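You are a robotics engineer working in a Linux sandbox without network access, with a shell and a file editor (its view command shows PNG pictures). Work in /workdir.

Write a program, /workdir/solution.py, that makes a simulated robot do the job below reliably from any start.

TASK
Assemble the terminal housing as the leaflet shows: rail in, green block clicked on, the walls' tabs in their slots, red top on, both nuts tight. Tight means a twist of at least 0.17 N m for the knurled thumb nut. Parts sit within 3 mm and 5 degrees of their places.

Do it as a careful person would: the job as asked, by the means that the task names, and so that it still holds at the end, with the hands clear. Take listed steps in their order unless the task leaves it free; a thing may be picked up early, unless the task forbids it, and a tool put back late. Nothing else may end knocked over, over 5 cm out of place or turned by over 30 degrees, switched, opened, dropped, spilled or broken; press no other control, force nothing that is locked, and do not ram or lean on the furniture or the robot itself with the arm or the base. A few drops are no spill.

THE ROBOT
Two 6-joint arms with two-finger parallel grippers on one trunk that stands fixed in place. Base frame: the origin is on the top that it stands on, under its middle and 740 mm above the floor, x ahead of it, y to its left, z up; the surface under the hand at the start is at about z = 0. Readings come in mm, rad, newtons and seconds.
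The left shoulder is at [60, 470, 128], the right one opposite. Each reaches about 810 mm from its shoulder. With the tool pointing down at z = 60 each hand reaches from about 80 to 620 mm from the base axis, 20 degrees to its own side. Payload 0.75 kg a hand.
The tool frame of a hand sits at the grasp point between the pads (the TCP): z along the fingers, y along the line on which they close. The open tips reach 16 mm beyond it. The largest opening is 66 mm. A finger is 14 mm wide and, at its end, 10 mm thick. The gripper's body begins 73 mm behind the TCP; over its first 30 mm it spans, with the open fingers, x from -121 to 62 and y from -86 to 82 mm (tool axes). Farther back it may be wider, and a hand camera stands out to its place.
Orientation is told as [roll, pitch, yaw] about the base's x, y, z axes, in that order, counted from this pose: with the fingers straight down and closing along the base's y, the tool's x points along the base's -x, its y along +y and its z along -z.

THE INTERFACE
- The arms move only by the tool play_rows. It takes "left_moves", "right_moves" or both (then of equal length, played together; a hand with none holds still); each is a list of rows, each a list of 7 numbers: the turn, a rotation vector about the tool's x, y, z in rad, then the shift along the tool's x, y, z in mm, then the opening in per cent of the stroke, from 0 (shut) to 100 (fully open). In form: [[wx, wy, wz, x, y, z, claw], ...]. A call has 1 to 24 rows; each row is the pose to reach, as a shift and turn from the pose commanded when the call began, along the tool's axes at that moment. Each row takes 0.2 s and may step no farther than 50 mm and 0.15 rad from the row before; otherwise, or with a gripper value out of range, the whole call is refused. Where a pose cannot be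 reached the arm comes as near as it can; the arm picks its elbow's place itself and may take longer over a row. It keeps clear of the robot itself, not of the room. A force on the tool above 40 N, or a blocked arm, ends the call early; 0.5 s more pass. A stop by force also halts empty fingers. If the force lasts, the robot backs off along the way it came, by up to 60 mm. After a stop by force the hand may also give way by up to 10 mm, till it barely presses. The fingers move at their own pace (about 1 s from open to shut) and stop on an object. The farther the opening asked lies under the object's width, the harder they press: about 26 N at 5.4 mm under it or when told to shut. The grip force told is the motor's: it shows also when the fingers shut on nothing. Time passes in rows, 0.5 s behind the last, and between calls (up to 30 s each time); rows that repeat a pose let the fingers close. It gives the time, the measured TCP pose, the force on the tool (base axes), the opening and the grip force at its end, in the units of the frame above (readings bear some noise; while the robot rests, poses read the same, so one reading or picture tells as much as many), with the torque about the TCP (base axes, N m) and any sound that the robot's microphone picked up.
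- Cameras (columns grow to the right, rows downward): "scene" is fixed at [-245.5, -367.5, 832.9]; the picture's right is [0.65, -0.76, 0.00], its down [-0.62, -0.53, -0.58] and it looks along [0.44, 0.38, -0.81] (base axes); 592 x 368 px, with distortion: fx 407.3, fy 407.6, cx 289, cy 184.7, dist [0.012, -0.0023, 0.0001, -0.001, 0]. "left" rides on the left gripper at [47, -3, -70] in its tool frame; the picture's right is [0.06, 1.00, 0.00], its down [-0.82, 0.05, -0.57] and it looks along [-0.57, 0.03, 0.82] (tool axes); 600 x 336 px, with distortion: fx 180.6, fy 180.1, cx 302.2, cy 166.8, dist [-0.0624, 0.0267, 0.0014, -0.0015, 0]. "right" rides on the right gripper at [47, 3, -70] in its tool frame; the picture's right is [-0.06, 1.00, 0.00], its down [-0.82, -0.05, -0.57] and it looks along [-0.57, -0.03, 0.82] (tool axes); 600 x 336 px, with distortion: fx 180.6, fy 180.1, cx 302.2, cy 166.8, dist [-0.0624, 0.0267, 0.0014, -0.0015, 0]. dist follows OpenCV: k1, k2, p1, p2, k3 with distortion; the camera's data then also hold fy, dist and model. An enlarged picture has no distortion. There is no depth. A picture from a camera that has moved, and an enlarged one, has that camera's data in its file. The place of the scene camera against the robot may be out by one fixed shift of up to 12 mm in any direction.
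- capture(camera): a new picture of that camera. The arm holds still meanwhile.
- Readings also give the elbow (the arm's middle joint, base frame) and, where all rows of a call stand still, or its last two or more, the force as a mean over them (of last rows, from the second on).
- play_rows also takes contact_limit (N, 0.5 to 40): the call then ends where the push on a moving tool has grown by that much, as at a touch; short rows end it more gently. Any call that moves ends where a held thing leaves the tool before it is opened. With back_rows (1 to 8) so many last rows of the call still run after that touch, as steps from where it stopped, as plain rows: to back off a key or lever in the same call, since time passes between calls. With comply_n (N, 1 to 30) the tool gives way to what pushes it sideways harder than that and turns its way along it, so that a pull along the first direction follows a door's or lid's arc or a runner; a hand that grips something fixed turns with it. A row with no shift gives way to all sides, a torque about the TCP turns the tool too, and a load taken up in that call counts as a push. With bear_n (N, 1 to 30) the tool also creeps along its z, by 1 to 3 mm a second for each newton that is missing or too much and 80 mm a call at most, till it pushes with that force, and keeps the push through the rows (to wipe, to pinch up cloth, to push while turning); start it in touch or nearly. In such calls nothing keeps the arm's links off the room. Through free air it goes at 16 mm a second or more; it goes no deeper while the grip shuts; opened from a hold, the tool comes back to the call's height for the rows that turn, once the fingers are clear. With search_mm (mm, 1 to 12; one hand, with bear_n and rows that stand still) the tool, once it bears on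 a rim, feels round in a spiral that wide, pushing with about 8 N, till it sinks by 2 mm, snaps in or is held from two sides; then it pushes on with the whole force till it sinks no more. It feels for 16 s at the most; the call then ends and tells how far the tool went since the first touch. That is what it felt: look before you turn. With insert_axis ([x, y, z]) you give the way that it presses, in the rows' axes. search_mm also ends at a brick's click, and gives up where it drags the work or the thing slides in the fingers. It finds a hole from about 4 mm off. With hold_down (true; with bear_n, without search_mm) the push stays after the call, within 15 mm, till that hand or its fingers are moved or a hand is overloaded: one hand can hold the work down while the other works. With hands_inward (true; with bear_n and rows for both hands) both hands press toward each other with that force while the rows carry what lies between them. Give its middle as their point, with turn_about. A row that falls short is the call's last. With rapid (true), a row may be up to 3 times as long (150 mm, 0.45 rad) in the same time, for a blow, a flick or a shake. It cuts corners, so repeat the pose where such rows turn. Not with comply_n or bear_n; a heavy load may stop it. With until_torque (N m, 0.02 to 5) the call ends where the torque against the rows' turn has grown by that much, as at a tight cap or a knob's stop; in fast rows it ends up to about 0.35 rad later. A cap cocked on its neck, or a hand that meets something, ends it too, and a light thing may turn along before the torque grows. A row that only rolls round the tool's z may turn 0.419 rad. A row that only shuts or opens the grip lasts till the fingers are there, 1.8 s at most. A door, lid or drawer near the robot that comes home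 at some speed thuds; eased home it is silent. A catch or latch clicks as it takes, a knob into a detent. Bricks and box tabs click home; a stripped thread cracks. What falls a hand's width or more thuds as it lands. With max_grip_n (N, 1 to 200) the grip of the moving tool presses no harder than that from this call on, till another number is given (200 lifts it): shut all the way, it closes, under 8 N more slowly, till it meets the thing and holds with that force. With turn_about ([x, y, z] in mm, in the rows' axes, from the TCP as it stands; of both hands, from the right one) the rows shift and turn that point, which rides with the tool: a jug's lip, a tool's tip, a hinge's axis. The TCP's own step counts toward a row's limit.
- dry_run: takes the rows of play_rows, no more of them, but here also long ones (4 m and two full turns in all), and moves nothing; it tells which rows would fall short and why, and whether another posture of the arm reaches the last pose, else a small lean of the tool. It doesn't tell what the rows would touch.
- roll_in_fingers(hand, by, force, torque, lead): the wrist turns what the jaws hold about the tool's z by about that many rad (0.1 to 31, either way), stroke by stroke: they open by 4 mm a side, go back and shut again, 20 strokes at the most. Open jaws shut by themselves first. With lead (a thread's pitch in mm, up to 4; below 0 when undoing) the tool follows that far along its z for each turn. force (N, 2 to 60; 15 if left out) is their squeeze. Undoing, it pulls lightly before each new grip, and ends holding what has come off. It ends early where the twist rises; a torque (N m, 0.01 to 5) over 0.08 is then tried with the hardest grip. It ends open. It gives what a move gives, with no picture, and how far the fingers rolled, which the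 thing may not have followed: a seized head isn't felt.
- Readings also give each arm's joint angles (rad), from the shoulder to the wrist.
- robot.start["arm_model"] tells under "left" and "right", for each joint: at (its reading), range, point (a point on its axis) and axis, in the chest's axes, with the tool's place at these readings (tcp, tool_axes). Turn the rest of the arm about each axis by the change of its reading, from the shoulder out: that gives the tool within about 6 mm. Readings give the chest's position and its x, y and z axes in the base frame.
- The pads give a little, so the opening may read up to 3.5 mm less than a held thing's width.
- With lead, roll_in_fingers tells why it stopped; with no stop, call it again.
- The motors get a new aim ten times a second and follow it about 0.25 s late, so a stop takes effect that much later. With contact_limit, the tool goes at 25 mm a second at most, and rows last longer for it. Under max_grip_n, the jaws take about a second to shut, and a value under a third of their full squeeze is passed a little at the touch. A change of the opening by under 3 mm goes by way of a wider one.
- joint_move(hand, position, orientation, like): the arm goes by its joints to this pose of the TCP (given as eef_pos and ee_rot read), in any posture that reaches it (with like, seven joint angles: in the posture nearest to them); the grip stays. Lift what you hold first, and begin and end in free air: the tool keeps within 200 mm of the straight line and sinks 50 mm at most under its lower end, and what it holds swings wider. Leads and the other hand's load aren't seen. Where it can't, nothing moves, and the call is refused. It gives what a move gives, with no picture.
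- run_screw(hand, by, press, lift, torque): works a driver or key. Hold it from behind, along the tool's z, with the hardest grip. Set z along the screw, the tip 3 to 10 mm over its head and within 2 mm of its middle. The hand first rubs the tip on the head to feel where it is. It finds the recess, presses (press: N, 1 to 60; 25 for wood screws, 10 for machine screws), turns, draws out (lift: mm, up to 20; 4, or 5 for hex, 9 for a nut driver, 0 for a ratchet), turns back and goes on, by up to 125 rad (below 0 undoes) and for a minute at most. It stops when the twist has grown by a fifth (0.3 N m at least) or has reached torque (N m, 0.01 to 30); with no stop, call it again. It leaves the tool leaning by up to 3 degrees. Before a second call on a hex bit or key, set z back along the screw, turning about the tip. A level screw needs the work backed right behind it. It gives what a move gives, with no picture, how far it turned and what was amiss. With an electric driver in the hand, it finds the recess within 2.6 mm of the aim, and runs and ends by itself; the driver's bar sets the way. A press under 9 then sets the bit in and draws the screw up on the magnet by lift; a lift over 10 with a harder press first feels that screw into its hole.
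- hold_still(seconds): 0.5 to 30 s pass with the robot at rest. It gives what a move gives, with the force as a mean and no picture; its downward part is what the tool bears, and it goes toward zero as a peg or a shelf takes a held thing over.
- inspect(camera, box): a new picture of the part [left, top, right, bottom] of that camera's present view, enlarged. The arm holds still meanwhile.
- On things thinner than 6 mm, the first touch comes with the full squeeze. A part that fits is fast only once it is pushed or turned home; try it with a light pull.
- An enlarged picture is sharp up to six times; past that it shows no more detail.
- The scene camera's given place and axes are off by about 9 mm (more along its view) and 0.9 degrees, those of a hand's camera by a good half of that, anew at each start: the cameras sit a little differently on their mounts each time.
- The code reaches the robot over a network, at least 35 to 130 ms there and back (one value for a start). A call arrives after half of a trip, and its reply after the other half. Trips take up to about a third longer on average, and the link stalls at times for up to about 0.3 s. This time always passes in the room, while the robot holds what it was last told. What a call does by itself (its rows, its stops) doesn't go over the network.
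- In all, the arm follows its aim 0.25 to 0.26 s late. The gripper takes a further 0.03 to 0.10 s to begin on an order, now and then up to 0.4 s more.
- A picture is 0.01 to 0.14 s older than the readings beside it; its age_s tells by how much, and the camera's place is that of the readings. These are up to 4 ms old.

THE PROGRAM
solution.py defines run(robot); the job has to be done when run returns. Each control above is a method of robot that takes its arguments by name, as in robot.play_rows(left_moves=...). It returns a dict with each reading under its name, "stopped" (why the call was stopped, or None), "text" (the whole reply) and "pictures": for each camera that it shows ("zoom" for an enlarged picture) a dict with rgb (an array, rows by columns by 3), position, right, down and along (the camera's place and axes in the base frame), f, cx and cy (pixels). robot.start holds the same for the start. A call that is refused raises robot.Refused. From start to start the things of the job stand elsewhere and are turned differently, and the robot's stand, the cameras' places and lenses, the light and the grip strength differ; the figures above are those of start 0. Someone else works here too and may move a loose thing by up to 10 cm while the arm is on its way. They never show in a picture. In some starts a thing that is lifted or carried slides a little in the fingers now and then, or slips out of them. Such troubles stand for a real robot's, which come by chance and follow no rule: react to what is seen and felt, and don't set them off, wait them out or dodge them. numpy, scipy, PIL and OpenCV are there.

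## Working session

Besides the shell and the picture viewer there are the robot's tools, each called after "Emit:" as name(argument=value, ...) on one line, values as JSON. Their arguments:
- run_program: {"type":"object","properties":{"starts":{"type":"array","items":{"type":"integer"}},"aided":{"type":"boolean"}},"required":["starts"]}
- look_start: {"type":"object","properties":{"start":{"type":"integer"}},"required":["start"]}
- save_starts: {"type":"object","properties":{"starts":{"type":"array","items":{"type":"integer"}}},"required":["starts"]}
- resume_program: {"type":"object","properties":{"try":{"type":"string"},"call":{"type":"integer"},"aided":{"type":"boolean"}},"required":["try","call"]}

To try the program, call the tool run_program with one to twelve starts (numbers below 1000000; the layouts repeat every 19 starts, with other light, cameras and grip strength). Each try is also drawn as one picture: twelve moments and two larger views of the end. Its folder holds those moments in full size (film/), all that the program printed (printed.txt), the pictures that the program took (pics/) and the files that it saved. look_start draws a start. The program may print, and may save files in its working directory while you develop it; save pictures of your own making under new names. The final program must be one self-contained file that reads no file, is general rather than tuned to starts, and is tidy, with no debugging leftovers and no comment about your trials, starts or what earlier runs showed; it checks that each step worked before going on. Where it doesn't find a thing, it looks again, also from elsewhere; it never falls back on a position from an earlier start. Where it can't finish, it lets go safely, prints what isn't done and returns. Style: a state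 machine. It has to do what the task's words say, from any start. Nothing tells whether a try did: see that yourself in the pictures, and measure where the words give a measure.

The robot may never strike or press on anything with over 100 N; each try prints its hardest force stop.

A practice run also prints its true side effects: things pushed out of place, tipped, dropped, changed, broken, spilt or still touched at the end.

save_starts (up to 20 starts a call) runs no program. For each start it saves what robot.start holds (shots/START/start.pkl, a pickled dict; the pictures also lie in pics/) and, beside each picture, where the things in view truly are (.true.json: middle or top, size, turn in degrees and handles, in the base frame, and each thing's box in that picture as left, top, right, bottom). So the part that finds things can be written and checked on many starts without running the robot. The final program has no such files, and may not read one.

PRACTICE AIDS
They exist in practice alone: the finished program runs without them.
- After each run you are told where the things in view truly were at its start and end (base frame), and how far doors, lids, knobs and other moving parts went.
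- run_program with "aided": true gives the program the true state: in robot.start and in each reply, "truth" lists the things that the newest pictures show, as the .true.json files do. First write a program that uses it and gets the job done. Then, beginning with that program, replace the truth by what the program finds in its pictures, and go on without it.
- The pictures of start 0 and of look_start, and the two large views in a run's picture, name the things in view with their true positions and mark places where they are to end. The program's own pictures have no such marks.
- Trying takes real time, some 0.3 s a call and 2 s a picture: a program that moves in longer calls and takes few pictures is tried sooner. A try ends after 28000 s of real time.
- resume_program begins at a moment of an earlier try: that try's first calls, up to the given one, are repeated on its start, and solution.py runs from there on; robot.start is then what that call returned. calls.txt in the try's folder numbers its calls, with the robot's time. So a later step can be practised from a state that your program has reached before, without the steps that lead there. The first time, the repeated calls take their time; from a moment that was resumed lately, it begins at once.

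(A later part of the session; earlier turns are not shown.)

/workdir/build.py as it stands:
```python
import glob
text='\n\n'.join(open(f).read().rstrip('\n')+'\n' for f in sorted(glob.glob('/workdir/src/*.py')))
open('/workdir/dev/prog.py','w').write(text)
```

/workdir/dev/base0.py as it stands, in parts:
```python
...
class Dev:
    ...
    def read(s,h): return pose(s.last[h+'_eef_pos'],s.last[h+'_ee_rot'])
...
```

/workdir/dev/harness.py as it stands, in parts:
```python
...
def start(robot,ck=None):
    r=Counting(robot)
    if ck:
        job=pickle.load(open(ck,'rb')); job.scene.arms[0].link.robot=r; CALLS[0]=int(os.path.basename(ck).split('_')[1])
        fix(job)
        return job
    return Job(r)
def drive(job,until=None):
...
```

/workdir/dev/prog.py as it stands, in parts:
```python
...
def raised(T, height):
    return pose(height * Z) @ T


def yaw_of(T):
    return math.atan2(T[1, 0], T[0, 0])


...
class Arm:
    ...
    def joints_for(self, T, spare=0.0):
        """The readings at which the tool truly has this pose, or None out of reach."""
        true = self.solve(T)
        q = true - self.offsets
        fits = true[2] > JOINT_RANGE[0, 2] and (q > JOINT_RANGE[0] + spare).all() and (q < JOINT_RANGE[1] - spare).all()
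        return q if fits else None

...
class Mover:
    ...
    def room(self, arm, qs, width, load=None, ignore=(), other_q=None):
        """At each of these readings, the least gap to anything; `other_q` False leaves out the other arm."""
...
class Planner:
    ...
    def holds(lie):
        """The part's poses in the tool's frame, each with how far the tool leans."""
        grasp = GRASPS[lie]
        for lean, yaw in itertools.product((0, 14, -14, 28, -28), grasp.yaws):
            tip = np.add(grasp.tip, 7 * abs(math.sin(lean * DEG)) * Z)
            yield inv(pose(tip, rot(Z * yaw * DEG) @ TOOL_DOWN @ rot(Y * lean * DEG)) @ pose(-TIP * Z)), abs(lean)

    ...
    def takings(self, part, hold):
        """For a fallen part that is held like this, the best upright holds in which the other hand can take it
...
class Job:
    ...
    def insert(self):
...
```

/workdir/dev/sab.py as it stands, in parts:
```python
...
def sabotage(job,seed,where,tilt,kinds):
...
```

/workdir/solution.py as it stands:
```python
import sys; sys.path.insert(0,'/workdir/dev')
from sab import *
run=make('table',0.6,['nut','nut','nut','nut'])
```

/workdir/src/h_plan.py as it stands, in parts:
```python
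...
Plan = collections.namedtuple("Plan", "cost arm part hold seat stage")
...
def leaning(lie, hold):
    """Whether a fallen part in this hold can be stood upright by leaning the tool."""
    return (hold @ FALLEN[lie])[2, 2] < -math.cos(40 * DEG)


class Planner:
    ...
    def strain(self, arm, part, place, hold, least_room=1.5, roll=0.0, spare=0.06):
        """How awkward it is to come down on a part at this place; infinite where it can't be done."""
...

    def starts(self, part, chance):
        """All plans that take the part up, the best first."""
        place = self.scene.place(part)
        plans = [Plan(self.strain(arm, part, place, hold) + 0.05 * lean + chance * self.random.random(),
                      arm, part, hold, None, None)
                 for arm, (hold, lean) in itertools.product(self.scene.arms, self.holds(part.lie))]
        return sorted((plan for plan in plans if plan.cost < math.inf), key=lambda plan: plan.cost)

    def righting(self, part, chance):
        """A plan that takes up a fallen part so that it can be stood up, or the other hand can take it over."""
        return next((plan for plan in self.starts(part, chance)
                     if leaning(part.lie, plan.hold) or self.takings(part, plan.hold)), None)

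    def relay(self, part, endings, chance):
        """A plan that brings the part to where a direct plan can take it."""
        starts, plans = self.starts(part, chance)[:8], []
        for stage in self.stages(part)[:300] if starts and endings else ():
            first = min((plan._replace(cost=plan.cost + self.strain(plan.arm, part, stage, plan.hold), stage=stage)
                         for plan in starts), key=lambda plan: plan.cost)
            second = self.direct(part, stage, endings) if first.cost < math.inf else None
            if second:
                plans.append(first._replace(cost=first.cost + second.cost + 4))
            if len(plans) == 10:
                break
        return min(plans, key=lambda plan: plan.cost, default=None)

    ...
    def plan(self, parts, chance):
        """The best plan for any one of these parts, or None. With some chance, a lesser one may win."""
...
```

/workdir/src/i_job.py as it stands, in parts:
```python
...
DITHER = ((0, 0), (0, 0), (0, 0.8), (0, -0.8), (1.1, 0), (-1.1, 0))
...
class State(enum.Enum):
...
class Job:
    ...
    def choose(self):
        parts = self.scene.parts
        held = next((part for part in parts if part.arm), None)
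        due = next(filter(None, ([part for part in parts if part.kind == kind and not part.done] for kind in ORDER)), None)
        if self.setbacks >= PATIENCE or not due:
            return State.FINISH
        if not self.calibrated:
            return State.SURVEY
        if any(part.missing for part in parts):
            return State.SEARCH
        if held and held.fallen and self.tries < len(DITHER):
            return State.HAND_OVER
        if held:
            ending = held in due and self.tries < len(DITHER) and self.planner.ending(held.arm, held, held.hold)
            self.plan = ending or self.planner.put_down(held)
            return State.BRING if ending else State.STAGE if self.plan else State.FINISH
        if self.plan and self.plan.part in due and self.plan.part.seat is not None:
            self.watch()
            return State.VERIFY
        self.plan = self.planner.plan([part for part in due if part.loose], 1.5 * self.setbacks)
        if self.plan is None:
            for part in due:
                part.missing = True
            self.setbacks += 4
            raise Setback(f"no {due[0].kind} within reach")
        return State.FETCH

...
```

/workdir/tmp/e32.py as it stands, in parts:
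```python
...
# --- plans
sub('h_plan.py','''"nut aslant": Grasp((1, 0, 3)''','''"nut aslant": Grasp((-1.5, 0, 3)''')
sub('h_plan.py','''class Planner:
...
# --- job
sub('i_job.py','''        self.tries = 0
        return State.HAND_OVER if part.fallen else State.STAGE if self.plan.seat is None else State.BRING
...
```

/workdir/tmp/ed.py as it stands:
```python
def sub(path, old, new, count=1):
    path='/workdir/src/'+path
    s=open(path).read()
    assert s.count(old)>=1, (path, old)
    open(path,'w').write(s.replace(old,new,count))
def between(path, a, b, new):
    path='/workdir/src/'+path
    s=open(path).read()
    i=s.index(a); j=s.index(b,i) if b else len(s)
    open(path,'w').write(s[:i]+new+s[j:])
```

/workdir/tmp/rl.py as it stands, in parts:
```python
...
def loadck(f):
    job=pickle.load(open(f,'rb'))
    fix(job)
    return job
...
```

```bash
cd /workdir; for r in 8 9 10 11; do echo start $r; grep -E "DROP|locate nut|thread|take |staged" runs/030_start$r/notes.txt | tail -n +3| cut -c1-100 | head -30; done; cat > tmp/n5.py <<'E'
from rl import *
for r in (10,11):
    f=sorted(glob.glob(f'/workdir/runs/030_start{r}/ck_*_CHOOSE.pkl'))
    job=loadck(f[-2]); print(f[-2])
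    for part in job.scene.parts[-2:]:
        if part.done: continue
        place=job.scene.place(part); print(part.lie,place[:3,3],yaw_of(place)/DEG)
        for arm in job.scene.arms:
            o=[]
            for hold,lean in job.planner.holds(part.lie):
                tool=place@inv(hold)
                qs=[arm.joints_for(raised(tool,s*CARRY),.06) for s in (0,.3,1)]
                o.append('--' if any(q is None for q in qs) else '%.0f'%job.mover.room(arm,qs,38,ignore=[part],other_q=False).min()+('t' if job.planner.takings(part,hold) else ''))
            print('  ',arm.name,o)
E
cd tmp; python3 n5.py
```

```text
start 8
320 DROP nut [91.5 -253.9 113.4] 24.45
327 locate nut [0.00] [[nut over 0.99 [109.3 -201.4 0.0] -0.00 0.26] [nut 0.96 [109.3 -202.5 0.0] -0
334 locate nut [0.00] [[nut over 0.98 [110.7 -202.2 0.0] 0.00 0.26] [nut 0.87 [114.3 -202.2 -0.0] 0.
360 take 23.00 27.50
387 thread [0.1 -1.0 6.3]
390 thread [-0.1 -0.9 6.1]
528 DROP nut [419.8 -191.0 103.6] 23.96
536 locate nut [0.00] [[nut on rim 0.90 [506.8 -166.9 0.0] 14.80 0.26] [nut on rim 0.88 [511.8 -165.
546 locate nut [0.00] [[nut on rim 0.95 [506.2 -166.8 0.0] 16.38 0.26] [nut on rim 0.83 [506.1 -166.
562 locate nut [0.00] [[nut on rim 0.90 [506.3 -167.1 0.0] 14.75 0.26] [nut on rim 0.86 [511.4 -165.
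569 locate nut [0.00] [[nut on rim 0.96 [506.3 -167.0 0.0] 16.23 0.26] [nut on rim 0.86 [506.3 -166.
598 take 21.30 27.00
609 staged 1.86
626 DROP nut [173.2 -9.0 112.6] 31.77
634 locate nut [0.00] [[nut over 1.00 [147.7 25.1 0.0] -0.00 0.26] [nut 0.96 [148.2 24.4 0.0] 0.00 0
642 locate nut [0.00] [[nut over 0.99 [147.6 23.8 0.0] 0.00 0.26] [nut 0.87 [151.4 23.9 -0.0] 0.00 0
673 take 23.00 27.30
693 thread [0.4 -0.5 6.7]
696 thread [0.5 -1.0 5.3]
start 9
315 DROP nut [255.0 121.6 105.0] 14.99
323 locate nut [0.00] [[nut 1.00 [177.6 132.7 0.0] -0.00 0.26] [nut over 0.78 [177.0 132.6 0.0] -0.0
330 locate nut [0.00] [[nut 0.99 [177.9 132.7 0.0] -0.00 0.26] [nut over 0.65 [174.0 132.3 0.0] -0.0
341 DROP nut [177.0 139.7 107.7] 18.84
349 locate nut [0.00] []
356 locate nut [0.00] [[nut on rim 0.86 [138.6 242.3 0.0] -54.43 0.26] [nut on rim 0.85 [138.5 242.4
356 locate nut [12.00 40.00 72.00] []
380 take 21.40 31.80
398 thread [0.3 0.4 6.5]
401 thread [0.2 0.6 5.9]
518 DROP nut [374.8 95.9 102.0] 16.10
527 locate nut [0.00] [[nut on rim 0.90 [337.5 17.8 0.0] -103.91 0.26] [nut aslant 0.76 [337.9 16.6 
533 locate nut [0.00] [[nut on rim 0.92 [337.1 18.0 0.0] -104.80 0.26] [nut on rim 0.91 [337.5 17.3 
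563 take 21.10 31.70
590 thread [0.5 0.0 6.5]
593 thread [0.8 0.8 5.8]
start 10
281 DROP nut [185.5 122.0 110.0] 22.56
289 locate nut [0.00] []
296 locate nut [0.00] []
296 locate nut [12.00 40.00 72.00] []
298 locate nut [0.00] [[nut 1.00 [196.4 285.5 0.0] -0.00 0.26] [nut over 0.83 [197.0 289.8 0.0] -0.0
306 locate nut [0.00] [[nut 0.98 [197.5 285.9 0.0] -0.00 0.26] [nut over 0.62 [200.5 288.9 0.0] -0.0
322 DROP nut [448.0 -195.7 108.9] 14.57
329 locate nut [0.00] [[nut over 1.00 [488.8 -155.6 0.0] -0.00 0.26] [nut 0.96 [488.1 -156.4 -0.0] -
336 locate nut [0.00] [[nut over 0.98 [490.6 -156.9 0.0] 0.00 0.26] [nut 0.88 [488.6 -153.8 0.0] 0.0
365 take 21.60 24.20
394 thread [-0.8 0.6 7.1]
407 thread [-0.5 0.8 7.1]
417 thread [-0.3 0.4 6.9]
420 thread [-0.4 0.2 6.2]
565 staged -1.93
585 DROP nut [112.6 -52.7 109.2] 26.59
593 locate nut [0.00] [[nut on rim 0.89 [127.4 7.9 0.0] 119.23 0.26] [nut on rim 0.89 [127.3 7.9 0.0
601 locate nut [0.00] [[nut on rim 0.95 [124.7 15.0 -0.0] -59.05 0.26] [nut on rim 0.74 [128.9 9.2 -
606 locate nut [0.00] [[nut on rim 0.91 [124.8 13.3 0.0] -59.09 0.26] [nut on rim 0.88 [124.8 13.3 0
613 locate nut [0.00] [[nut on rim 0.96 [124.8 14.8 -0.0] -58.81 0.26] [nut on rim 0.77 [134.7 12.1 
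618 locate nut [0.00] [[nut on rim 0.93 [124.9 13.7 0.0] -57.81 0.26] [nut on rim 0.89 [124.8 13.6 0
625 locate nut [0.00] [[nut on rim 0.97 [125.2 14.4 -0.0] -59.13 0.26] [nut on rim 0.83 [126.6 13.4 
start 11
253 DROP nut [334.5 147.1 109.3] 32.70
261 locate nut [0.00] [[nut 0.81 [296.5 96.1 0.0] -0.00 0.26]]
268 locate nut [0.00] [[nut 0.99 [297.3 95.8 0.0] 0.00 0.26]]
281 DROP nut [426.4 90.9 102.4] 17.71
289 locate nut [0.00] [[nut on rim 1.00 [423.8 -29.5 0.0] 174.66 0.26] [nut on rim 0.99 [424.0 -26.7
296 locate nut [0.00] [[nut on rim 0.88 [422.7 -28.3 0.0] 173.62 0.26] [nut on rim 0.86 [422.7 -28.3
296 locate nut [12.00 40.00 72.00] [[nut on rim 0.88 [423.3 -29.6 -0.2] 173.66 1.79] [nut on rim 0.8
309 DROP nut [298.5 102.0 109.4] 16.13
316 locate nut [0.00] [[nut on rim 0.93 [456.0 7.9 -0.0] 37.65 0.26] [nut on rim 0.78 [459.6 10.7 0.
323 locate nut [0.00] [[nut on rim 0.96 [464.0 5.5 0.0] -150.04 0.26] [nut on rim 0.91 [462.9 5.5 0.
327 locate nut [0.00] [[nut on rim 0.87 [423.1 -30.1 0.0] 173.80 0.26] [nut aslant 0.75 [461.9 4.8 0
334 locate nut [0.00] [[nut on rim 0.90 [422.5 -28.8 0.0] 173.68 0.26] [nut on rim 0.86 [422.6 -28.8
334 locate nut [12.00 40.00 72.00] [[nut on rim 0.89 [423.5 -29.6 -0.5] 173.50 1.08]]
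337 locate nut [0.00] [[nut on rim 1.00 [464.5 5.0 0.0] -149.81 0.26] [nut on rim 0.97 [464.5 4.7 0.
344 locate nut [0.00] [[nut on rim 0.95 [464.2 5.3 0.0] -149.59 0.26] [nut on rim 0.94 [463.2 5.3 0.
348 locate nut [0.00] [[nut on rim 0.87 [423.0 -30.1 0.0] 173.65 0.26] [nut aslant 0.75 [462.0 4.8 -
355 locate nut [0.00] [[nut on rim 0.90 [422.4 -28.6 0.0] 173.81 0.26] [nut on rim 0.79 [422.4 -28.7
355 locate nut [12.00 40.00 72.00] [[nut on rim 0.91 [423.3 -29.4 -0.5] 173.73 0.41]]
358 locate nut [0.00] [[nut on rim 1.00 [464.2 4.4 0.0] -151.66 0.26] [nut on rim 1.00 [464.2 4.6 0.
365 locate nut [0.00] [[nut on rim 0.96 [463.9 4.9 0.0] -149.78 0.26] [nut on rim 0.78 [463.4 5.5 0.
/workdir/runs/030_start10/ck_625_CHOOSE.pkl
nut on rim [125.5  13.9   0. ] -58.87792479868843
   left ['-5', '-5', '-9', '-0t', '-0t', '-9', '-16', '-4t', '-4t', '--']
   right ['-5', '-5', '-9', '-0t', '-0t', '-9', '-16', '--', '--', '-13']
/workdir/runs/030_start11/ck_355_CHOOSE.pkl
nut on rim [423.3 -29.4  -0.5] 173.72537526628543
   left ['--', '--', '--', '--', '--', '--', '-8', '--', '--', '22']
   right ['--', '--', '10', '--', '--', '17', '-8', '--', '--', '22']
nut on rim [463.9   5.3   0. ] -149.02867172382744
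   left ['--', '--', '--', '--', '--', '--', '--', '--', '--', '--']
   right ['--', '--', '--', '--', '--', '--', '5', '--', '--', '5']
```

```bash
cd /workdir; cat > tmp/e33.py <<'E'
from ed import *
between('h_plan.py','    def starts(','    def relay(','''    def starts(self, part, chance):
        """All plans that take the part up, the best first. With more chance, they may leave less room."""
        place, room = self.scene.place(part), max(1.5 - chance, -2.5)
        plans = [Plan(self.strain(arm, part, place, hold, room) + 0.05 * lean + chance * self.random.random(),
                      arm, part, hold, None, None)
                 for arm, (hold, lean) in itertools.product(self.scene.arms, self.holds(part.lie))]
        return sorted((plan for plan in plans if plan.cost < math.inf), key=lambda plan: plan.cost)

    def righting(self, part, chance):
        """A plan that takes up a fallen part so that it can be stood up or handed over; else one
        that can at least bring it into the open."""
        plans = self.starts(part, chance)
        good = (plan for plan in plans if leaning(part.lie, plan.hold) or self.takings(part, plan.hold))
        return next(itertools.chain(good, plans), None)

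''')
sub('i_job.py','''        if held and held.fallen and self.tries < len(DITHER):
            return State.HAND_OVER
        if held:
            ending = held in due and self.tries < len(DITHER) and self.planner.ending(held.arm, held, held.hold)
''','''        if held:
            hopeful = self.tries < len(DITHER)
            if hopeful and held.fallen and self.planner.takings(held, held.hold):
                return State.HAND_OVER
            ending = hopeful and held in due and not held.fallen and self.planner.ending(held.arm, held, held.hold)
''')
E
cd tmp; python3 e33.py; cd ..; python3 build.py; cat > tmp/n6.py <<'E'
from rl import *
for r in (10,11):
    f=sorted(glob.glob(f'/workdir/runs/030_start{r}/ck_*_CHOOSE.pkl'))
    job=loadck(f[-2]); print(f[-2])
    for part in job.scene.parts[-2:]:
        if part.done: continue
        for ch in (1.5,7.5):
            p=job.planner.righting(part,ch); print(p and (p.arm.name,p.cost,len(job.planner.takings(part,p.hold))))
E
cd tmp; python3 n6.py; grep -n "no nut" ../runs/030_start1[01]/notes.txt | cut -c1-100; ls ../runs/030_start1[01]/ | grep -E "ck_(60[0-9]|32[0-9])"
```

```text
/workdir/runs/030_start10/ck_625_CHOOSE.pkl
None
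('left', np.float64(5.10299696675371), 2)
/workdir/runs/030_start11/ck_355_CHOOSE.pkl
('right', np.float64(1.0147972475684095), 0)
('left', np.float64(3.2299692678116023), 0)
('right', np.float64(2.419160435238564), 0)
('right', np.float64(5.1329789660493645), 0)
../runs/030_start10/notes.txt:467:601 !! CHOOSE no nut within reach
../runs/030_start10/notes.txt:474:613 !! CHOOSE no nut within reach
../runs/030_start10/notes.txt:481:625 !! CHOOSE no nut within reach
../runs/030_start11/notes.txt:238:323 !! CHOOSE no nut within reach
../runs/030_start11/notes.txt:250:344 !! CHOOSE no nut within reach
../runs/030_start11/notes.txt:262:365 !! CHOOSE no nut within reach
ck_321_BRING.pkl
ck_324_RECOVER.pkl
ck_327_CHOOSE.pkl
ck_327_SEARCH.pkl
ck_601_CHOOSE.pkl
ck_601_RECOVER.pkl
ck_603_CHOOSE.pkl
ck_603_SEARCH.pkl
ck_323_CHOOSE.pkl
ck_323_RECOVER.pkl
ck_325_CHOOSE.pkl
ck_325_SEARCH.pkl
```

```bash
cd /workdir; cat > tmp/res.sh <<'E'
#!/bin/bash
echo "import sys; sys.path.insert(0,'/workdir/dev')
from harness import *
def run(robot):
    drive(start(robot,'/workdir/runs/$1'))" > /workdir/solution.py
E
chmod +x tmp/res.sh; tmp/res.sh 030_start11/ck_323_CHOOSE.pkl
```

```text
(no output)
```

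Emit:
resume_program(try="030_start11", call=323, aided=true)

```text
start 11: the program ran to its end; ended at 1352 s after 369 calls; force stops 0; side effects: none; picture: runs/031_start11/film.png
truly, at the start (base frame, mm): slotted housing base middle [202.0, 40.0, 40.0], turned -86.0 degrees; top hat rail middle [376.0, -324.0, 10.0], turned 86.0 degrees; bent housing wall middle [217.0, 265.0, 32.0], turned -86.0 degrees; bent housing wall middle [334.0, 34.0, 32.0], turned -95.0 degrees; housing top middle [271.0, -167.0, 15.0], turned -176.0 degrees; terminal block middle [125.0, 212.0, 16.0], turned -114.0 degrees; knurled thumb nut middle [326.0, 157.0, 8.0], turned -116.0 degrees; knurled thumb nut middle [415.0, 94.0, 8.0], turned -138.0 degrees; housing leaflet middle [565.0, 27.0, 133.0], turned -85.0 degrees
truly, at the end (base frame, mm): slotted housing base middle [202.0, 40.0, 40.0], turned -86.0 degrees; top hat rail middle [202.0, 40.0, 26.0], turned 94.0 degrees; bent housing wall middle [179.0, 39.0, 40.0], turned -86.0 degrees; bent housing wall middle [224.0, 42.0, 40.0], turned 94.0 degrees; housing top middle [202.0, 39.0, 78.0], turned -86.0 degrees; terminal block middle [202.0, 40.0, 42.0], turned -86.0 degrees; knurled thumb nut middle [206.0, -15.0, 80.0], turned 35.0 degrees; knurled thumb nut middle [198.0, 95.0, 80.0], turned -157.0 degrees
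FETCH: the nut is not where it was
FETCH: the nut is not where it was
A nut is turned with 0.25 N m.
FETCH: stopped in row 11 (left hand): the held thing left the tool; the commanded pose is now the measured one
The nut slipped from the left hand.
A nut is turned with 0.28 N m.
The housing is assembled and both nuts are tight.
```

```bash
cd /workdir; grep -E "grip|locate nut|take |staged|!!|== (FETCH|HAND|STAGE)|check" runs/031_start11/notes.txt | cut -c1-100 | head -60; tmp/res.sh 030_start10/ck_601_CHOOSE.pkl
```

```text
323 == FETCH nut right 1.26 stage
327 check nut right 0.00 [0.0 0.0 -0.0 -0.0 0.0 0.0]
327 !! FETCH the nut is not where it was
333 locate nut [0.00] [[nut 1.00 [397.6 73.0 0.0] -0.00 0.26] [nut over 0.83 [330.1 133.8 0.0] 0.00 
340 locate nut [0.00] [[nut 0.99 [397.4 73.4 0.0] -0.00 0.26]]
340 == FETCH nut right 2.65 stage
343 check nut right 0.00 [0.0 -0.0 -0.0 -0.0 0.0 -0.0]
343 !! FETCH the nut is not where it was
351 locate nut [0.00] [[nut 1.00 [331.5 128.5 0.0] 0.00 0.26]]
358 locate nut [0.00] [[nut 0.99 [330.8 129.0 0.0] -0.00 0.26]]
358 == FETCH nut left 1.01 
361 check nut left 1.00 [-0.5 0.2 0.5 -0.0 0.0 -0.0]
363 check nut left 1.00 [-0.2 -0.1 0.6 -0.0 0.0 -0.0]
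366 check nut left 1.00 [0.0 0.1 0.4 -0.0 0.0 0.0]
368 grip 21.70 25.00 [-0.3 1.5 -0.8]
503 == FETCH nut left 0.72 
505 check nut left 1.00 [-0.3 0.3 0.4 -0.0 -0.0 -0.0]
507 check nut left 1.00 [-0.3 0.0 0.4 -0.0 -0.0 -0.0]
510 check nut left 1.00 [-0.0 0.0 0.3 -0.0 -0.0 0.0]
511 grip 21.60 25.00 [-0.3 -0.3 -0.0]
512 !! FETCH stopped in row 11 (left hand): the held thing left the tool; the commanded pose is now 
519 locate nut [0.00] [[nut over 1.00 [370.3 144.9 0.0] 0.00 0.26] [nut 0.96 [369.7 145.2 0.0] -0.00
526 locate nut [0.00] [[nut over 0.97 [370.4 144.6 0.0] -0.00 0.26] [nut 0.86 [368.2 141.8 -0.0] -0.
526 == FETCH nut left 0.20 stage
529 check nut left 0.98 [-0.9 0.2 0.1 -0.0 -0.0 -0.0]
531 check nut left 0.97 [-0.0 0.4 0.3 -0.0 -0.0 -0.0]
534 check nut left 0.95 [-0.0 0.4 0.2 -0.0 -0.0 -0.0]
537 grip 21.30 24.80 [-0.3 -0.0 0.3]
538 == HAND_OVER
545 check nut right 0.89 [1.1 0.9 -3.3 -0.0 0.0 0.0]
547 check nut right 0.96 [0.1 0.3 0.2 -0.2 -0.2 0.0]
549 take 21.10 24.90
```

Emit:
resume_program(try="030_start10", call=601, aided=true)

```text
start 10: the program ran to its end; ended at 1429 s after 177 calls; force stops 0; side effects: none; picture: runs/032_start10/film.png
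truly, at the start (base frame, mm): slotted housing base middle [233.0, -24.0, 40.0], turned -74.0 degrees; top hat rail middle [454.0, -314.0, 10.0], turned 124.0 degrees; bent housing wall middle [243.0, 360.0, 32.0], turned 39.0 degrees; bent housing wall middle [385.0, 199.0, 32.0], turned -172.0 degrees; housing top middle [147.0, -246.0, 15.0], turned 20.0 degrees; terminal block middle [364.0, 17.0, 16.0], turned -25.0 degrees; knurled thumb nut middle [183.0, 126.0, 8.0], turned 127.0 degrees; knurled thumb nut middle [434.0, -199.0, 8.0], turned -89.0 degrees; housing leaflet middle [593.0, -12.0, 133.0], turned -90.0 degrees
truly, at the end (base frame, mm): slotted housing base middle [232.0, -21.0, 40.0], turned -73.0 degrees; top hat rail middle [232.0, -21.0, 26.0], turned -73.0 degrees; bent housing wall middle [210.0, -27.0, 40.0], turned -74.0 degrees; bent housing wall middle [253.0, -15.0, 40.0], turned 106.0 degrees; housing top middle [231.0, -22.0, 78.0], turned 107.0 degrees; terminal block middle [232.0, -21.0, 42.0], turned -74.0 degrees; knurled thumb nut middle [247.0, -74.0, 80.0], turned 23.0 degrees; knurled thumb nut middle [464.0, -190.0, 8.0], turned -28.0 degrees
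CHOOSE: no nut within reach
A nut is turned with 0.26 N m.
The housing is assembled and both nuts are tight.
```

```bash
cd /workdir; cat >> dev/sab.py <<'E'
def make2(where,tilt,sets):
    def run(robot):
        seed=int(abs(robot.start['left_eef_pos'][0])*10)
        f='/workdir/tmp/turn.txt'; k=int(open(f).read()); open(f,'w').write(str(k+1))
        job=start(robot); sabotage(job,seed,where,tilt,sets[k%len(sets)]); drive(job)
    return run
E
echo 0 > tmp/turn.txt
echo "import sys; sys.path.insert(0,'/workdir/dev')
from sab import *
run=make2('base',0.12,[['rail','top'],['block','nut'],['wall','nut']])" > solution.py
```

```text
(no output)
```

Emit:
run_program(starts=[12,13,14,15,16,17], aided=true)

```text
start 12: the program ran to its end; ended at 1207 s after 637 calls; force stops 0; side effects: none; picture: runs/033_start12/film.png
truly, at the start (base frame, mm): slotted housing base middle [272.0, 8.0, 40.0], turned -78.0 degrees; top hat rail middle [308.0, -152.0, 10.0], turned -154.0 degrees; bent housing wall middle [145.0, 283.0, 32.0], turned 91.0 degrees; bent housing wall middle [423.0, 281.0, 32.0], turned -131.0 degrees; housing top middle [355.0, -393.0, 15.0], turned -122.0 degrees; terminal block middle [397.0, 82.0, 16.0], turned 121.0 degrees; knurled thumb nut middle [243.0, 192.0, 8.0], turned 59.0 degrees; knurled thumb nut middle [297.0, 190.0, 8.0], turned 21.0 degrees; housing leaflet middle [621.0, 41.0, 133.0], turned -87.0 degrees
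truly, at the end (base frame, mm): slotted housing base middle [270.0, 11.0, 40.0], turned -79.0 degrees; top hat rail middle [270.0, 12.0, 26.0], turned 101.0 degrees; bent housing wall middle [292.0, 15.0, 40.0], turned 101.0 degrees; bent housing wall middle [247.0, 7.0, 40.0], turned -79.0 degrees; housing top middle [268.0, 12.0, 78.0], turned -79.0 degrees; terminal block middle [270.0, 12.0, 42.0], turned 101.0 degrees; knurled thumb nut middle [280.0, -43.0, 80.0], turned 137.0 degrees; knurled thumb nut middle [259.0, 65.0, 80.0], turned 101.0 degrees
FETCH: the rail is not where it was
BRING: the held thing left the tool
The rail slipped from the right hand.
FETCH: the rail is not where it was
BRING: the held thing left the tool
The top slipped from the right hand.
A nut is turned with 0.26 N m.
A nut is turned with 0.28 N m.
The housing is assembled and both nuts are tight.

start 13: the program ran to its end; ended at 404 s after 172 calls; force stops 0; side effects: none; picture: runs/033_start13/film.png
truly, at the start (base frame, mm): slotted housing base middle [367.0, 109.0, 40.0], turned -103.0 degrees; top hat rail middle [401.0, -229.0, 10.0], turned 111.0 degrees; bent housing wall middle [208.0, 302.0, 32.0], turned 66.0 degrees; bent housing wall middle [367.0, 358.0, 32.0], turned -139.0 degrees; housing top middle [189.0, -334.0, 15.0], turned -28.0 degrees; terminal block middle [217.0, 169.0, 16.0], turned -140.0 degrees; knurled thumb nut middle [467.0, -76.0, 8.0], turned -126.0 degrees; knurled thumb nut middle [389.0, -60.0, 8.0], turned 9.0 degrees; housing leaflet middle [607.0, -134.0, 133.0], turned -88.0 degrees
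truly, at the end (base frame, mm): slotted housing base middle [367.0, 109.0, 40.0], turned -103.0 degrees; top hat rail middle [367.0, 109.0, 26.0], turned 77.0 degrees; bent housing wall middle [208.0, 302.0, 32.0], turned 66.0 degrees; bent housing wall middle [367.0, 358.0, 32.0], turned -139.0 degrees; housing top middle [189.0, -334.0, 15.0], turned -28.0 degrees; terminal block middle [245.0, 233.0, 20.0], turned -117.0 degrees; knurled thumb nut middle [389.0, -60.0, 8.0], turned 9.0 degrees; housing leaflet middle [607.0, -134.0, 133.0], turned -88.0 degrees
BRING: the held thing left the tool
The block slipped from the left hand.
CHOOSE: no block within reach
CHOOSE: no block within reach
CHOOSE: no block within reach
Not done: block, wall, wall, top, nut, nut

start 14: the program ran to its end; ended at 1294 s after 671 calls; force stops 0; side effects: none; picture: runs/033_start14/film.png
truly, at the start (base frame, mm): slotted housing base middle [245.0, 28.0, 40.0], turned -85.0 degrees; top hat rail middle [405.0, -53.0, 10.0], turned 79.0 degrees; bent housing wall middle [105.0, 227.0, 32.0], turned 115.0 degrees; bent housing wall middle [390.0, 306.0, 32.0], turned -45.0 degrees; housing top middle [144.0, -203.0, 15.0], turned -75.0 degrees; terminal block middle [490.0, 165.0, 16.0], turned 68.0 degrees; knurled thumb nut middle [517.0, 57.0, 8.0], turned 36.0 degrees; knurled thumb nut middle [431.0, -207.0, 8.0], turned -18.0 degrees; housing leaflet middle [665.0, 9.0, 133.0], turned -93.0 degrees
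truly, at the end (base frame, mm): slotted housing base middle [247.0, 27.0, 40.0], turned -88.0 degrees; top hat rail middle [247.0, 27.0, 26.0], turned 92.0 degrees; bent housing wall middle [270.0, 28.0, 40.0], turned 92.0 degrees; bent housing wall middle [225.0, 26.0, 40.0], turned -88.0 degrees; housing top middle [247.0, 27.0, 78.0], turned 92.0 degrees; terminal block middle [247.0, 27.0, 42.0], turned 92.0 degrees; knurled thumb nut middle [246.0, 82.0, 80.0], turned 158.0 degrees; knurled thumb nut middle [249.0, -28.0, 80.0], turned 92.0 degrees
BRING: the held thing left the tool
The rail slipped from the right hand.
FETCH: the fingers did not close on the rail
BRING: the held thing left the tool
The top slipped from the right hand.
FETCH: the nut is not where it was
A nut is turned with 0.27 N m.
A nut is turned with 0.27 N m.
The housing is assembled and both nuts are tight.

start 15: the program ran to its end; ended at 835 s after 383 calls; force stops 0; side effects: none; picture: runs/033_start15/film.png
truly, at the start (base frame, mm): slotted housing base middle [237.0, 9.0, 40.0], turned 134.0 degrees; top hat rail middle [412.0, -433.0, 10.0], turned 69.0 degrees; bent housing wall middle [197.0, 270.0, 32.0], turned -22.0 degrees; bent housing wall middle [441.0, 328.0, 32.0], turned -13.0 degrees; housing top middle [175.0, -245.0, 15.0], turned -3.0 degrees; terminal block middle [314.0, -172.0, 16.0], turned 30.0 degrees; knurled thumb nut middle [371.0, 245.0, 8.0], turned -92.0 degrees; knurled thumb nut middle [471.0, 40.0, 8.0], turned 80.0 degrees; housing leaflet middle [675.0, 7.0, 133.0], turned -89.0 degrees
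truly, at the end (base frame, mm): slotted housing base middle [237.0, 9.0, 40.0], turned 134.0 degrees; top hat rail middle [237.0, 9.0, 26.0], turned 133.0 degrees; bent housing wall middle [161.0, -91.0, 32.0], turned 135.0 degrees; bent housing wall middle [221.0, -6.0, 40.0], turned -46.0 degrees; housing top middle [175.0, -245.0, 15.0], turned -3.0 degrees; terminal block middle [237.0, 9.0, 42.0], turned -46.0 degrees; knurled thumb nut middle [371.0, 245.0, 8.0], turned -92.0 degrees; knurled thumb nut middle [471.0, 40.0, 8.0], turned 80.0 degrees
FETCH: the block is not where it was
BRING: the held thing left the tool
The block slipped from the right hand.
FETCH: stopped in row 10 (left hand): the held thing left the tool; the commanded pose is now the measured one
The wall slipped from the left hand.
BRING: out of reach
BRING: out of reach
BRING: out of reach
BRING: out of reach
BRING: out of reach
BRING: out of reach
BRING: out of reach
BRING: out of reach
BRING: out of reach
BRING: out of reach
BRING: out of reach
BRING: out of reach
BRING: out of reach
Not done: wall, top, nut, nut

start 16: the program ran to its end; ended at 1536 s after 786 calls; force stops 0; side effects: none; picture: runs/033_start16/film.png
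truly, at the start (base frame, mm): slotted housing base middle [326.0, 124.0, 40.0], turned 140.0 degrees; top hat rail middle [569.0, -254.0, 10.0], turned -152.0 degrees; bent housing wall middle [499.0, 147.0, 32.0], turned 99.0 degrees; bent housing wall middle [331.0, 337.0, 32.0], turned -78.0 degrees; housing top middle [148.0, -248.0, 15.0], turned 98.0 degrees; terminal block middle [384.0, -92.0, 16.0], turned -151.0 degrees; knurled thumb nut middle [292.0, -80.0, 8.0], turned -122.0 degrees; knurled thumb nut middle [461.0, -72.0, 8.0], turned -58.0 degrees; housing leaflet middle [660.0, 52.0, 133.0], turned -88.0 degrees
truly, at the end (base frame, mm): slotted housing base middle [328.0, 123.0, 40.0], turned 139.0 degrees; top hat rail middle [328.0, 123.0, 26.0], turned -40.0 degrees; bent housing wall middle [342.0, 140.0, 40.0], turned 140.0 degrees; bent housing wall middle [313.0, 105.0, 40.0], turned -41.0 degrees; housing top middle [327.0, 122.0, 78.0], turned 139.0 degrees; terminal block middle [328.0, 123.0, 42.0], turned -40.0 degrees; knurled thumb nut middle [370.0, 87.0, 80.0], turned -113.0 degrees; knurled thumb nut middle [286.0, 158.0, 80.0], turned -173.0 degrees
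FETCH: the wall is not where it was
BRING: the held thing left the tool
The wall slipped from the left hand.
BRING: the held thing left the tool
The nut slipped from the left hand.
STAGE: stopped in row 13 (right hand): the held thing left the tool; the commanded pose is now the measured one
The nut slipped from the right hand.
A nut is turned with 0.31 N m.
A nut is turned with 0.27 N m.
The housing is assembled and both nuts are tight.

start 17: the program ran to its end; ended at 1680 s after 867 calls; force stops 0; side effects: none; picture: runs/033_start17/film.png
truly, at the start (base frame, mm): slotted housing base middle [193.0, 2.0, 40.0], turned -88.0 degrees; top hat rail middle [230.0, -245.0, 10.0], turned 161.0 degrees; bent housing wall middle [94.0, 209.0, 32.0], turned 140.0 degrees; bent housing wall middle [301.0, 197.0, 32.0], turned -167.0 degrees; housing top middle [28.0, -189.0, 15.0], turned -171.0 degrees; terminal block middle [203.0, -126.0, 16.0], turned 179.0 degrees; knurled thumb nut middle [373.0, 126.0, 8.0], turned 102.0 degrees; knurled thumb nut middle [360.0, 67.0, 8.0], turned -171.0 degrees; housing leaflet middle [508.0, -87.0, 133.0], turned -91.0 degrees
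truly, at the end (base frame, mm): slotted housing base middle [197.0, 9.0, 40.0], turned -87.0 degrees; top hat rail middle [197.0, 9.0, 26.0], turned -87.0 degrees; bent housing wall middle [220.0, 10.0, 40.0], turned 93.0 degrees; bent housing wall middle [174.0, 9.0, 40.0], turned -87.0 degrees; housing top middle [197.0, 9.0, 78.0], turned -88.0 degrees; terminal block middle [197.0, 9.0, 42.0], turned -87.0 degrees; knurled thumb nut middle [194.0, 64.0, 80.0], turned -86.0 degrees; knurled thumb nut middle [199.0, -45.0, 80.0], turned -121.0 degrees; housing leaflet middle [508.0, -87.0, 133.0], turned -91.0 degrees
FETCH: stopped in row 8 (right hand): the held thing left the tool; the commanded pose is now the measured one
The rail slipped from the right hand.
BRING: the held thing left the tool
The wall slipped from the left hand.
BRING: the held thing left the tool
The nut slipped from the left hand.
A nut is turned with 0.27 N m.
THREAD: the nut is askew in the fingers
ALIGN: the nut does not go into its seat
A nut is turned with 0.29 N m.
The housing is assembled and both nuts are tight.
```

```bash
cd /workdir; grep -n "out of reach" runs/033_start15/notes.txt | head -2; n=$(grep -m1 "out of reach" runs/033_start15/notes.txt | cut -d' ' -f1); awk -v n=$n '$1>=n-45 && $1<=n+12' runs/033_start15/notes.txt | grep -v settle | cut -c1-140; echo; grep -E "DROP|locate block" runs/033_start13/notes.txt | cut -c1-150|head -5; echo; awk '$1>=640' runs/033_start17/notes.txt | grep -E "thread|!!|aligned| in |hold" | cut -c1-100
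```

```text
193:290 !! BRING out of reach
198:296 !! BRING out of reach
248 locate wall [0.00] [[wall on back 0.98 [176.8 209.5 0.0] -17.95 0.26]]
255 locate wall [0.00] [[wall on back 0.90 [176.4 208.3 0.0] -18.10 0.26] [wall on back 0.73 [174.2 200.8 0.0] 161.96 0.26]]
255 locate wall [12.00 40.00 72.00] [[wall on back 0.90 [176.5 209.2 0.3] -18.06 0.28] [wall on back 0.87 [176.5 209.2 0.4] -18.06 0.27] [wa
255 == CHOOSE
255 == FETCH wall left 0.16 stage
258 check wall left 0.99 [0.6 0.2 -0.1 0.0 -0.0 -0.1]
260 check wall left 1.00 [-0.2 -0.0 0.3 0.0 0.1 0.2]
263 check wall left 0.99 [0.1 0.4 0.0 0.0 -0.0 -0.0]
266 grip 0.80 23.10 [-0.5 0.6 0.7]
267 == CHOOSE
267 == HAND_OVER
268 hold wall 0.98 [0.0 0.0 -0.2 0.0 -0.6 0.2]
273 check wall right 0.98 [0.0 0.4 0.9 0.0 -0.1 -0.2]
275 check wall right 0.96 [0.4 0.8 0.1 -0.1 -0.1 -0.4]
279 take 1.20 23.10
284 == CHOOSE
284 == BRING
290 relate wall 1 [94.2 95.9] [96.5 90.1] [-3.1 0.5 0.7 0.0 0.2 -0.2] base [0.0 -0.2 -0.0]
290 !! BRING out of reach
290 == RECOVER
292 == CHOOSE
292 == BRING
296 relate wall 1 [96.3 95.0] [99.1 93.9] [0.0 -0.4 0.1 -0.0 -0.0 0.0] base [-0.0 0.1 -0.0]
296 !! BRING out of reach
296 == RECOVER
299 == CHOOSE
299 == BRING

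63 locate block [0.00] [[block 0.96 [216.0 169.7 0.0] 40.37 0.26]]
128 DROP block [326.0 78.0 105.1] 5.20
136 locate block [0.00] [[block on end 0.97 [247.4 233.7 0.0] 51.17 0.26]]
143 locate block [0.00] [[block on end 0.93 [244.3 231.9 -0.0] 50.57 0.26]]
148 locate block [0.00] [[block on end 1.00 [245.1 233.8 -0.0] 50.84 0.26] [block on end 1.00 [247.8 237.1 -0.0] -129.24 0.26]]

645 hold nut 0.98 [0.0 0.3 -1.3 -0.1 -0.2 0.0]
657 aligned [-0.1 -0.5 -0.7]
658 in 8.07 [0.0 0.1]
661 thread [-1.7 1.4 8.1]
677 aligned [-0.1 -2.0 -0.9]
678 in 9.25 [-0.0 -1.6]
681 thread [-1.5 1.3 7.8]
688 aligned [0.1 0.4 -0.6]
689 in 7.87 [1.1 0.1]
692 thread [-1.3 1.3 7.9]
701 aligned [0.0 -0.0 0.2]
702 in 8.77 [-0.5 -0.9]
705 thread [0.5 -0.3 8.8]
713 aligned [0.1 -0.4 0.2]
714 in 7.75 [0.2 0.1]
717 thread [-1.1 1.4 7.8]
729 aligned [-0.1 -0.4 0.4]
730 in 8.80 [1.8 -1.9]
733 thread [-2.8 -0.8 8.7]
736 !! ALIGN the nut does not go into its seat
742 hold nut 0.95 [1.3 -0.4 2.5 0.2 0.4 -0.0]
746 hold nut 0.98 [-0.2 -0.4 0.3 -0.1 -0.2 -0.0]
762 hold nut 0.98 [0.4 0.6 -0.7 0.0 -0.2 0.0]
775 aligned [-0.1 0.3 0.7]
776 in 6.12 [-0.4 -0.3]
779 thread [-0.3 0.6 5.9]
782 thread [-0.8 0.7 5.4]
```

```bash
cd /workdir; awk '$1>=625 && $1<=720' runs/033_start17/notes.txt | grep -vE "settle |==" | cut -c1-130; ls runs/033_start17/look_6[5-9]*
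```

```text
625 hold nut 0.98 [0.0 -0.2 -0.1 -0.0 0.0 -0.0]
631 check nut left 1.00 [-0.5 -0.6 0.6 -0.0 -0.0 -0.0]
633 check nut left 1.00 [-0.2 -0.1 0.8 -0.0 -0.1 -0.0]
636 check nut left 1.00 [-0.3 0.0 0.9 -0.0 -0.1 -0.0]
642    settled 1.64 5
643 grip 22.50 33.10 [-0.2 -1.1 0.7]
645 hold nut 0.98 [0.0 0.3 -1.3 -0.1 -0.2 0.0]
650 relate nut 1 [65.7 74.5] [100.0 100.0] [-0.7 0.5 0.9 0.4 0.4 -0.0] base [0.3 -0.0 0.0]
653 relate nut 1 [58.6 75.8] [97.5 100.0] [-0.1 0.2 0.4 0.4 0.6 -0.0] base [0.1 0.0 0.0]
657    settled 0.53 4
657 aligned [-0.1 -0.5 -0.7]
658 in 8.07 [0.0 0.1]
661 relate nut 1 [66.8 76.5] [100.0 100.0] [-1.7 1.4 0.0 0.3 0.7 -0.1] base [0.1 -0.2 0.1]
661 thread [-1.7 1.4 8.1]
664 relate nut 1 [67.8 76.7] [100.0 100.0] [-1.8 0.5 -0.5 0.2 1.2 0.2] base [0.3 0.3 -0.2]
667 relate nut 1 [57.7 77.9] [100.0 100.0] [-0.9 0.3 0.6 0.4 1.3 -0.1] base [0.2 0.0 0.1]
677    settled 2.08 9
677 aligned [-0.1 -2.0 -0.9]
678 in 9.25 [-0.0 -1.6]
681 relate nut 1 [55.6 76.5] [100.0 100.0] [-1.3 1.2 -0.3 0.2 0.4 -0.2] base [0.9 -0.7 0.2]
681 thread [-1.5 1.3 7.8]
684 relate nut 1 [59.4 77.2] [100.0 100.0] [-0.9 -0.3 -0.6 0.1 0.6 0.3] base [0.8 0.2 -0.2]
687 relate nut 1 [52.0 75.8] [100.0 100.0] [-0.7 -0.2 0.0 0.1 0.7 0.0] base [0.3 0.1 -0.0]
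688    settled 0.39 1
688 aligned [0.1 0.4 -0.6]
689 in 7.87 [1.1 0.1]
692 relate nut 1 [55.3 76.5] [100.0 100.0] [-0.8 0.5 0.1 0.2 0.9 0.1] base [0.5 -0.2 -0.1]
692 thread [-1.3 1.3 7.9]
695 relate nut 1 [66.8 73.3] [100.0 100.0] [0.0 0.1 0.6 0.2 0.8 0.0] base [-0.0 -0.0 -0.0]
698 relate nut 1 [57.3 76.9] [100.0 100.0] [-0.5 0.0 -0.6 0.2 0.9 0.1] base [0.1 0.1 -0.0]
701    settled 0.09 3
701 aligned [0.0 -0.0 0.2]
702 in 8.77 [-0.5 -0.9]
705 relate nut 1 [57.8 76.1] [100.0 100.0] [0.0 0.4 0.1 0.2 0.7 0.0] base [0.0 -0.1 0.0]
705 thread [0.5 -0.3 8.8]
708 relate nut 1 [57.0 79.0] [100.0 100.0] [1.4 0.1 -0.3 0.0 0.5 -0.0] base [-0.8 0.0 0.0]
711 relate nut 1 [55.4 76.4] [100.0 100.0] [-1.6 -0.1 0.4 0.2 0.8 0.1] base [0.5 0.1 -0.0]
713    settled 0.37 2
713 aligned [0.1 -0.4 0.2]
714 in 7.75 [0.2 0.1]
717 relate nut 1 [55.1 77.1] [100.0 100.0] [-0.8 1.3 0.2 0.1 0.3 -0.1] base [0.4 -0.6 0.2]
717 thread [-1.1 1.4 7.8]
720 relate nut 1 [56.0 74.7] [100.0 100.0] [-0.7 0.5 0.2 0.2 0.5 0.0] base [0.2 -0.0 0.0]
runs/033_start17/look_650.jpg
runs/033_start17/look_653.jpg
runs/033_start17/look_661.jpg
runs/033_start17/look_664.jpg
runs/033_start17/look_667.jpg
runs/033_start17/look_681.jpg
runs/033_start17/look_684.jpg
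runs/033_start17/look_687.jpg
runs/033_start17/look_692.jpg
runs/033_start17/look_695.jpg
runs/033_start17/look_698.jpg
```

```bash
cd /workdir && wc -l src/*.py && cat solution.py | head -20 && ls runs | tail -20
```

```text
   124 src/a_geom.py
   342 src/b_vision.py
   160 src/c_parts.py
   254 src/d_arm.py
   322 src/e_scene.py
   142 src/f_motion.py
   360 src/g_survey.py
   223 src/h_plan.py
   488 src/i_job.py
  2415 total
import sys; sys.path.insert(0,'/workdir/dev')
from sab import *
run=make2('base',0.12,[['rail','top'],['block','nut'],['wall','nut']])
027_start2
028_start5
028_start6
028_start7
029_start10
029_start11
029_start8
029_start9
030_start10
030_start11
030_start8
030_start9
031_start11
032_start10
033_start12
033_start13
033_start14
033_start15
033_start16
033_start17
```

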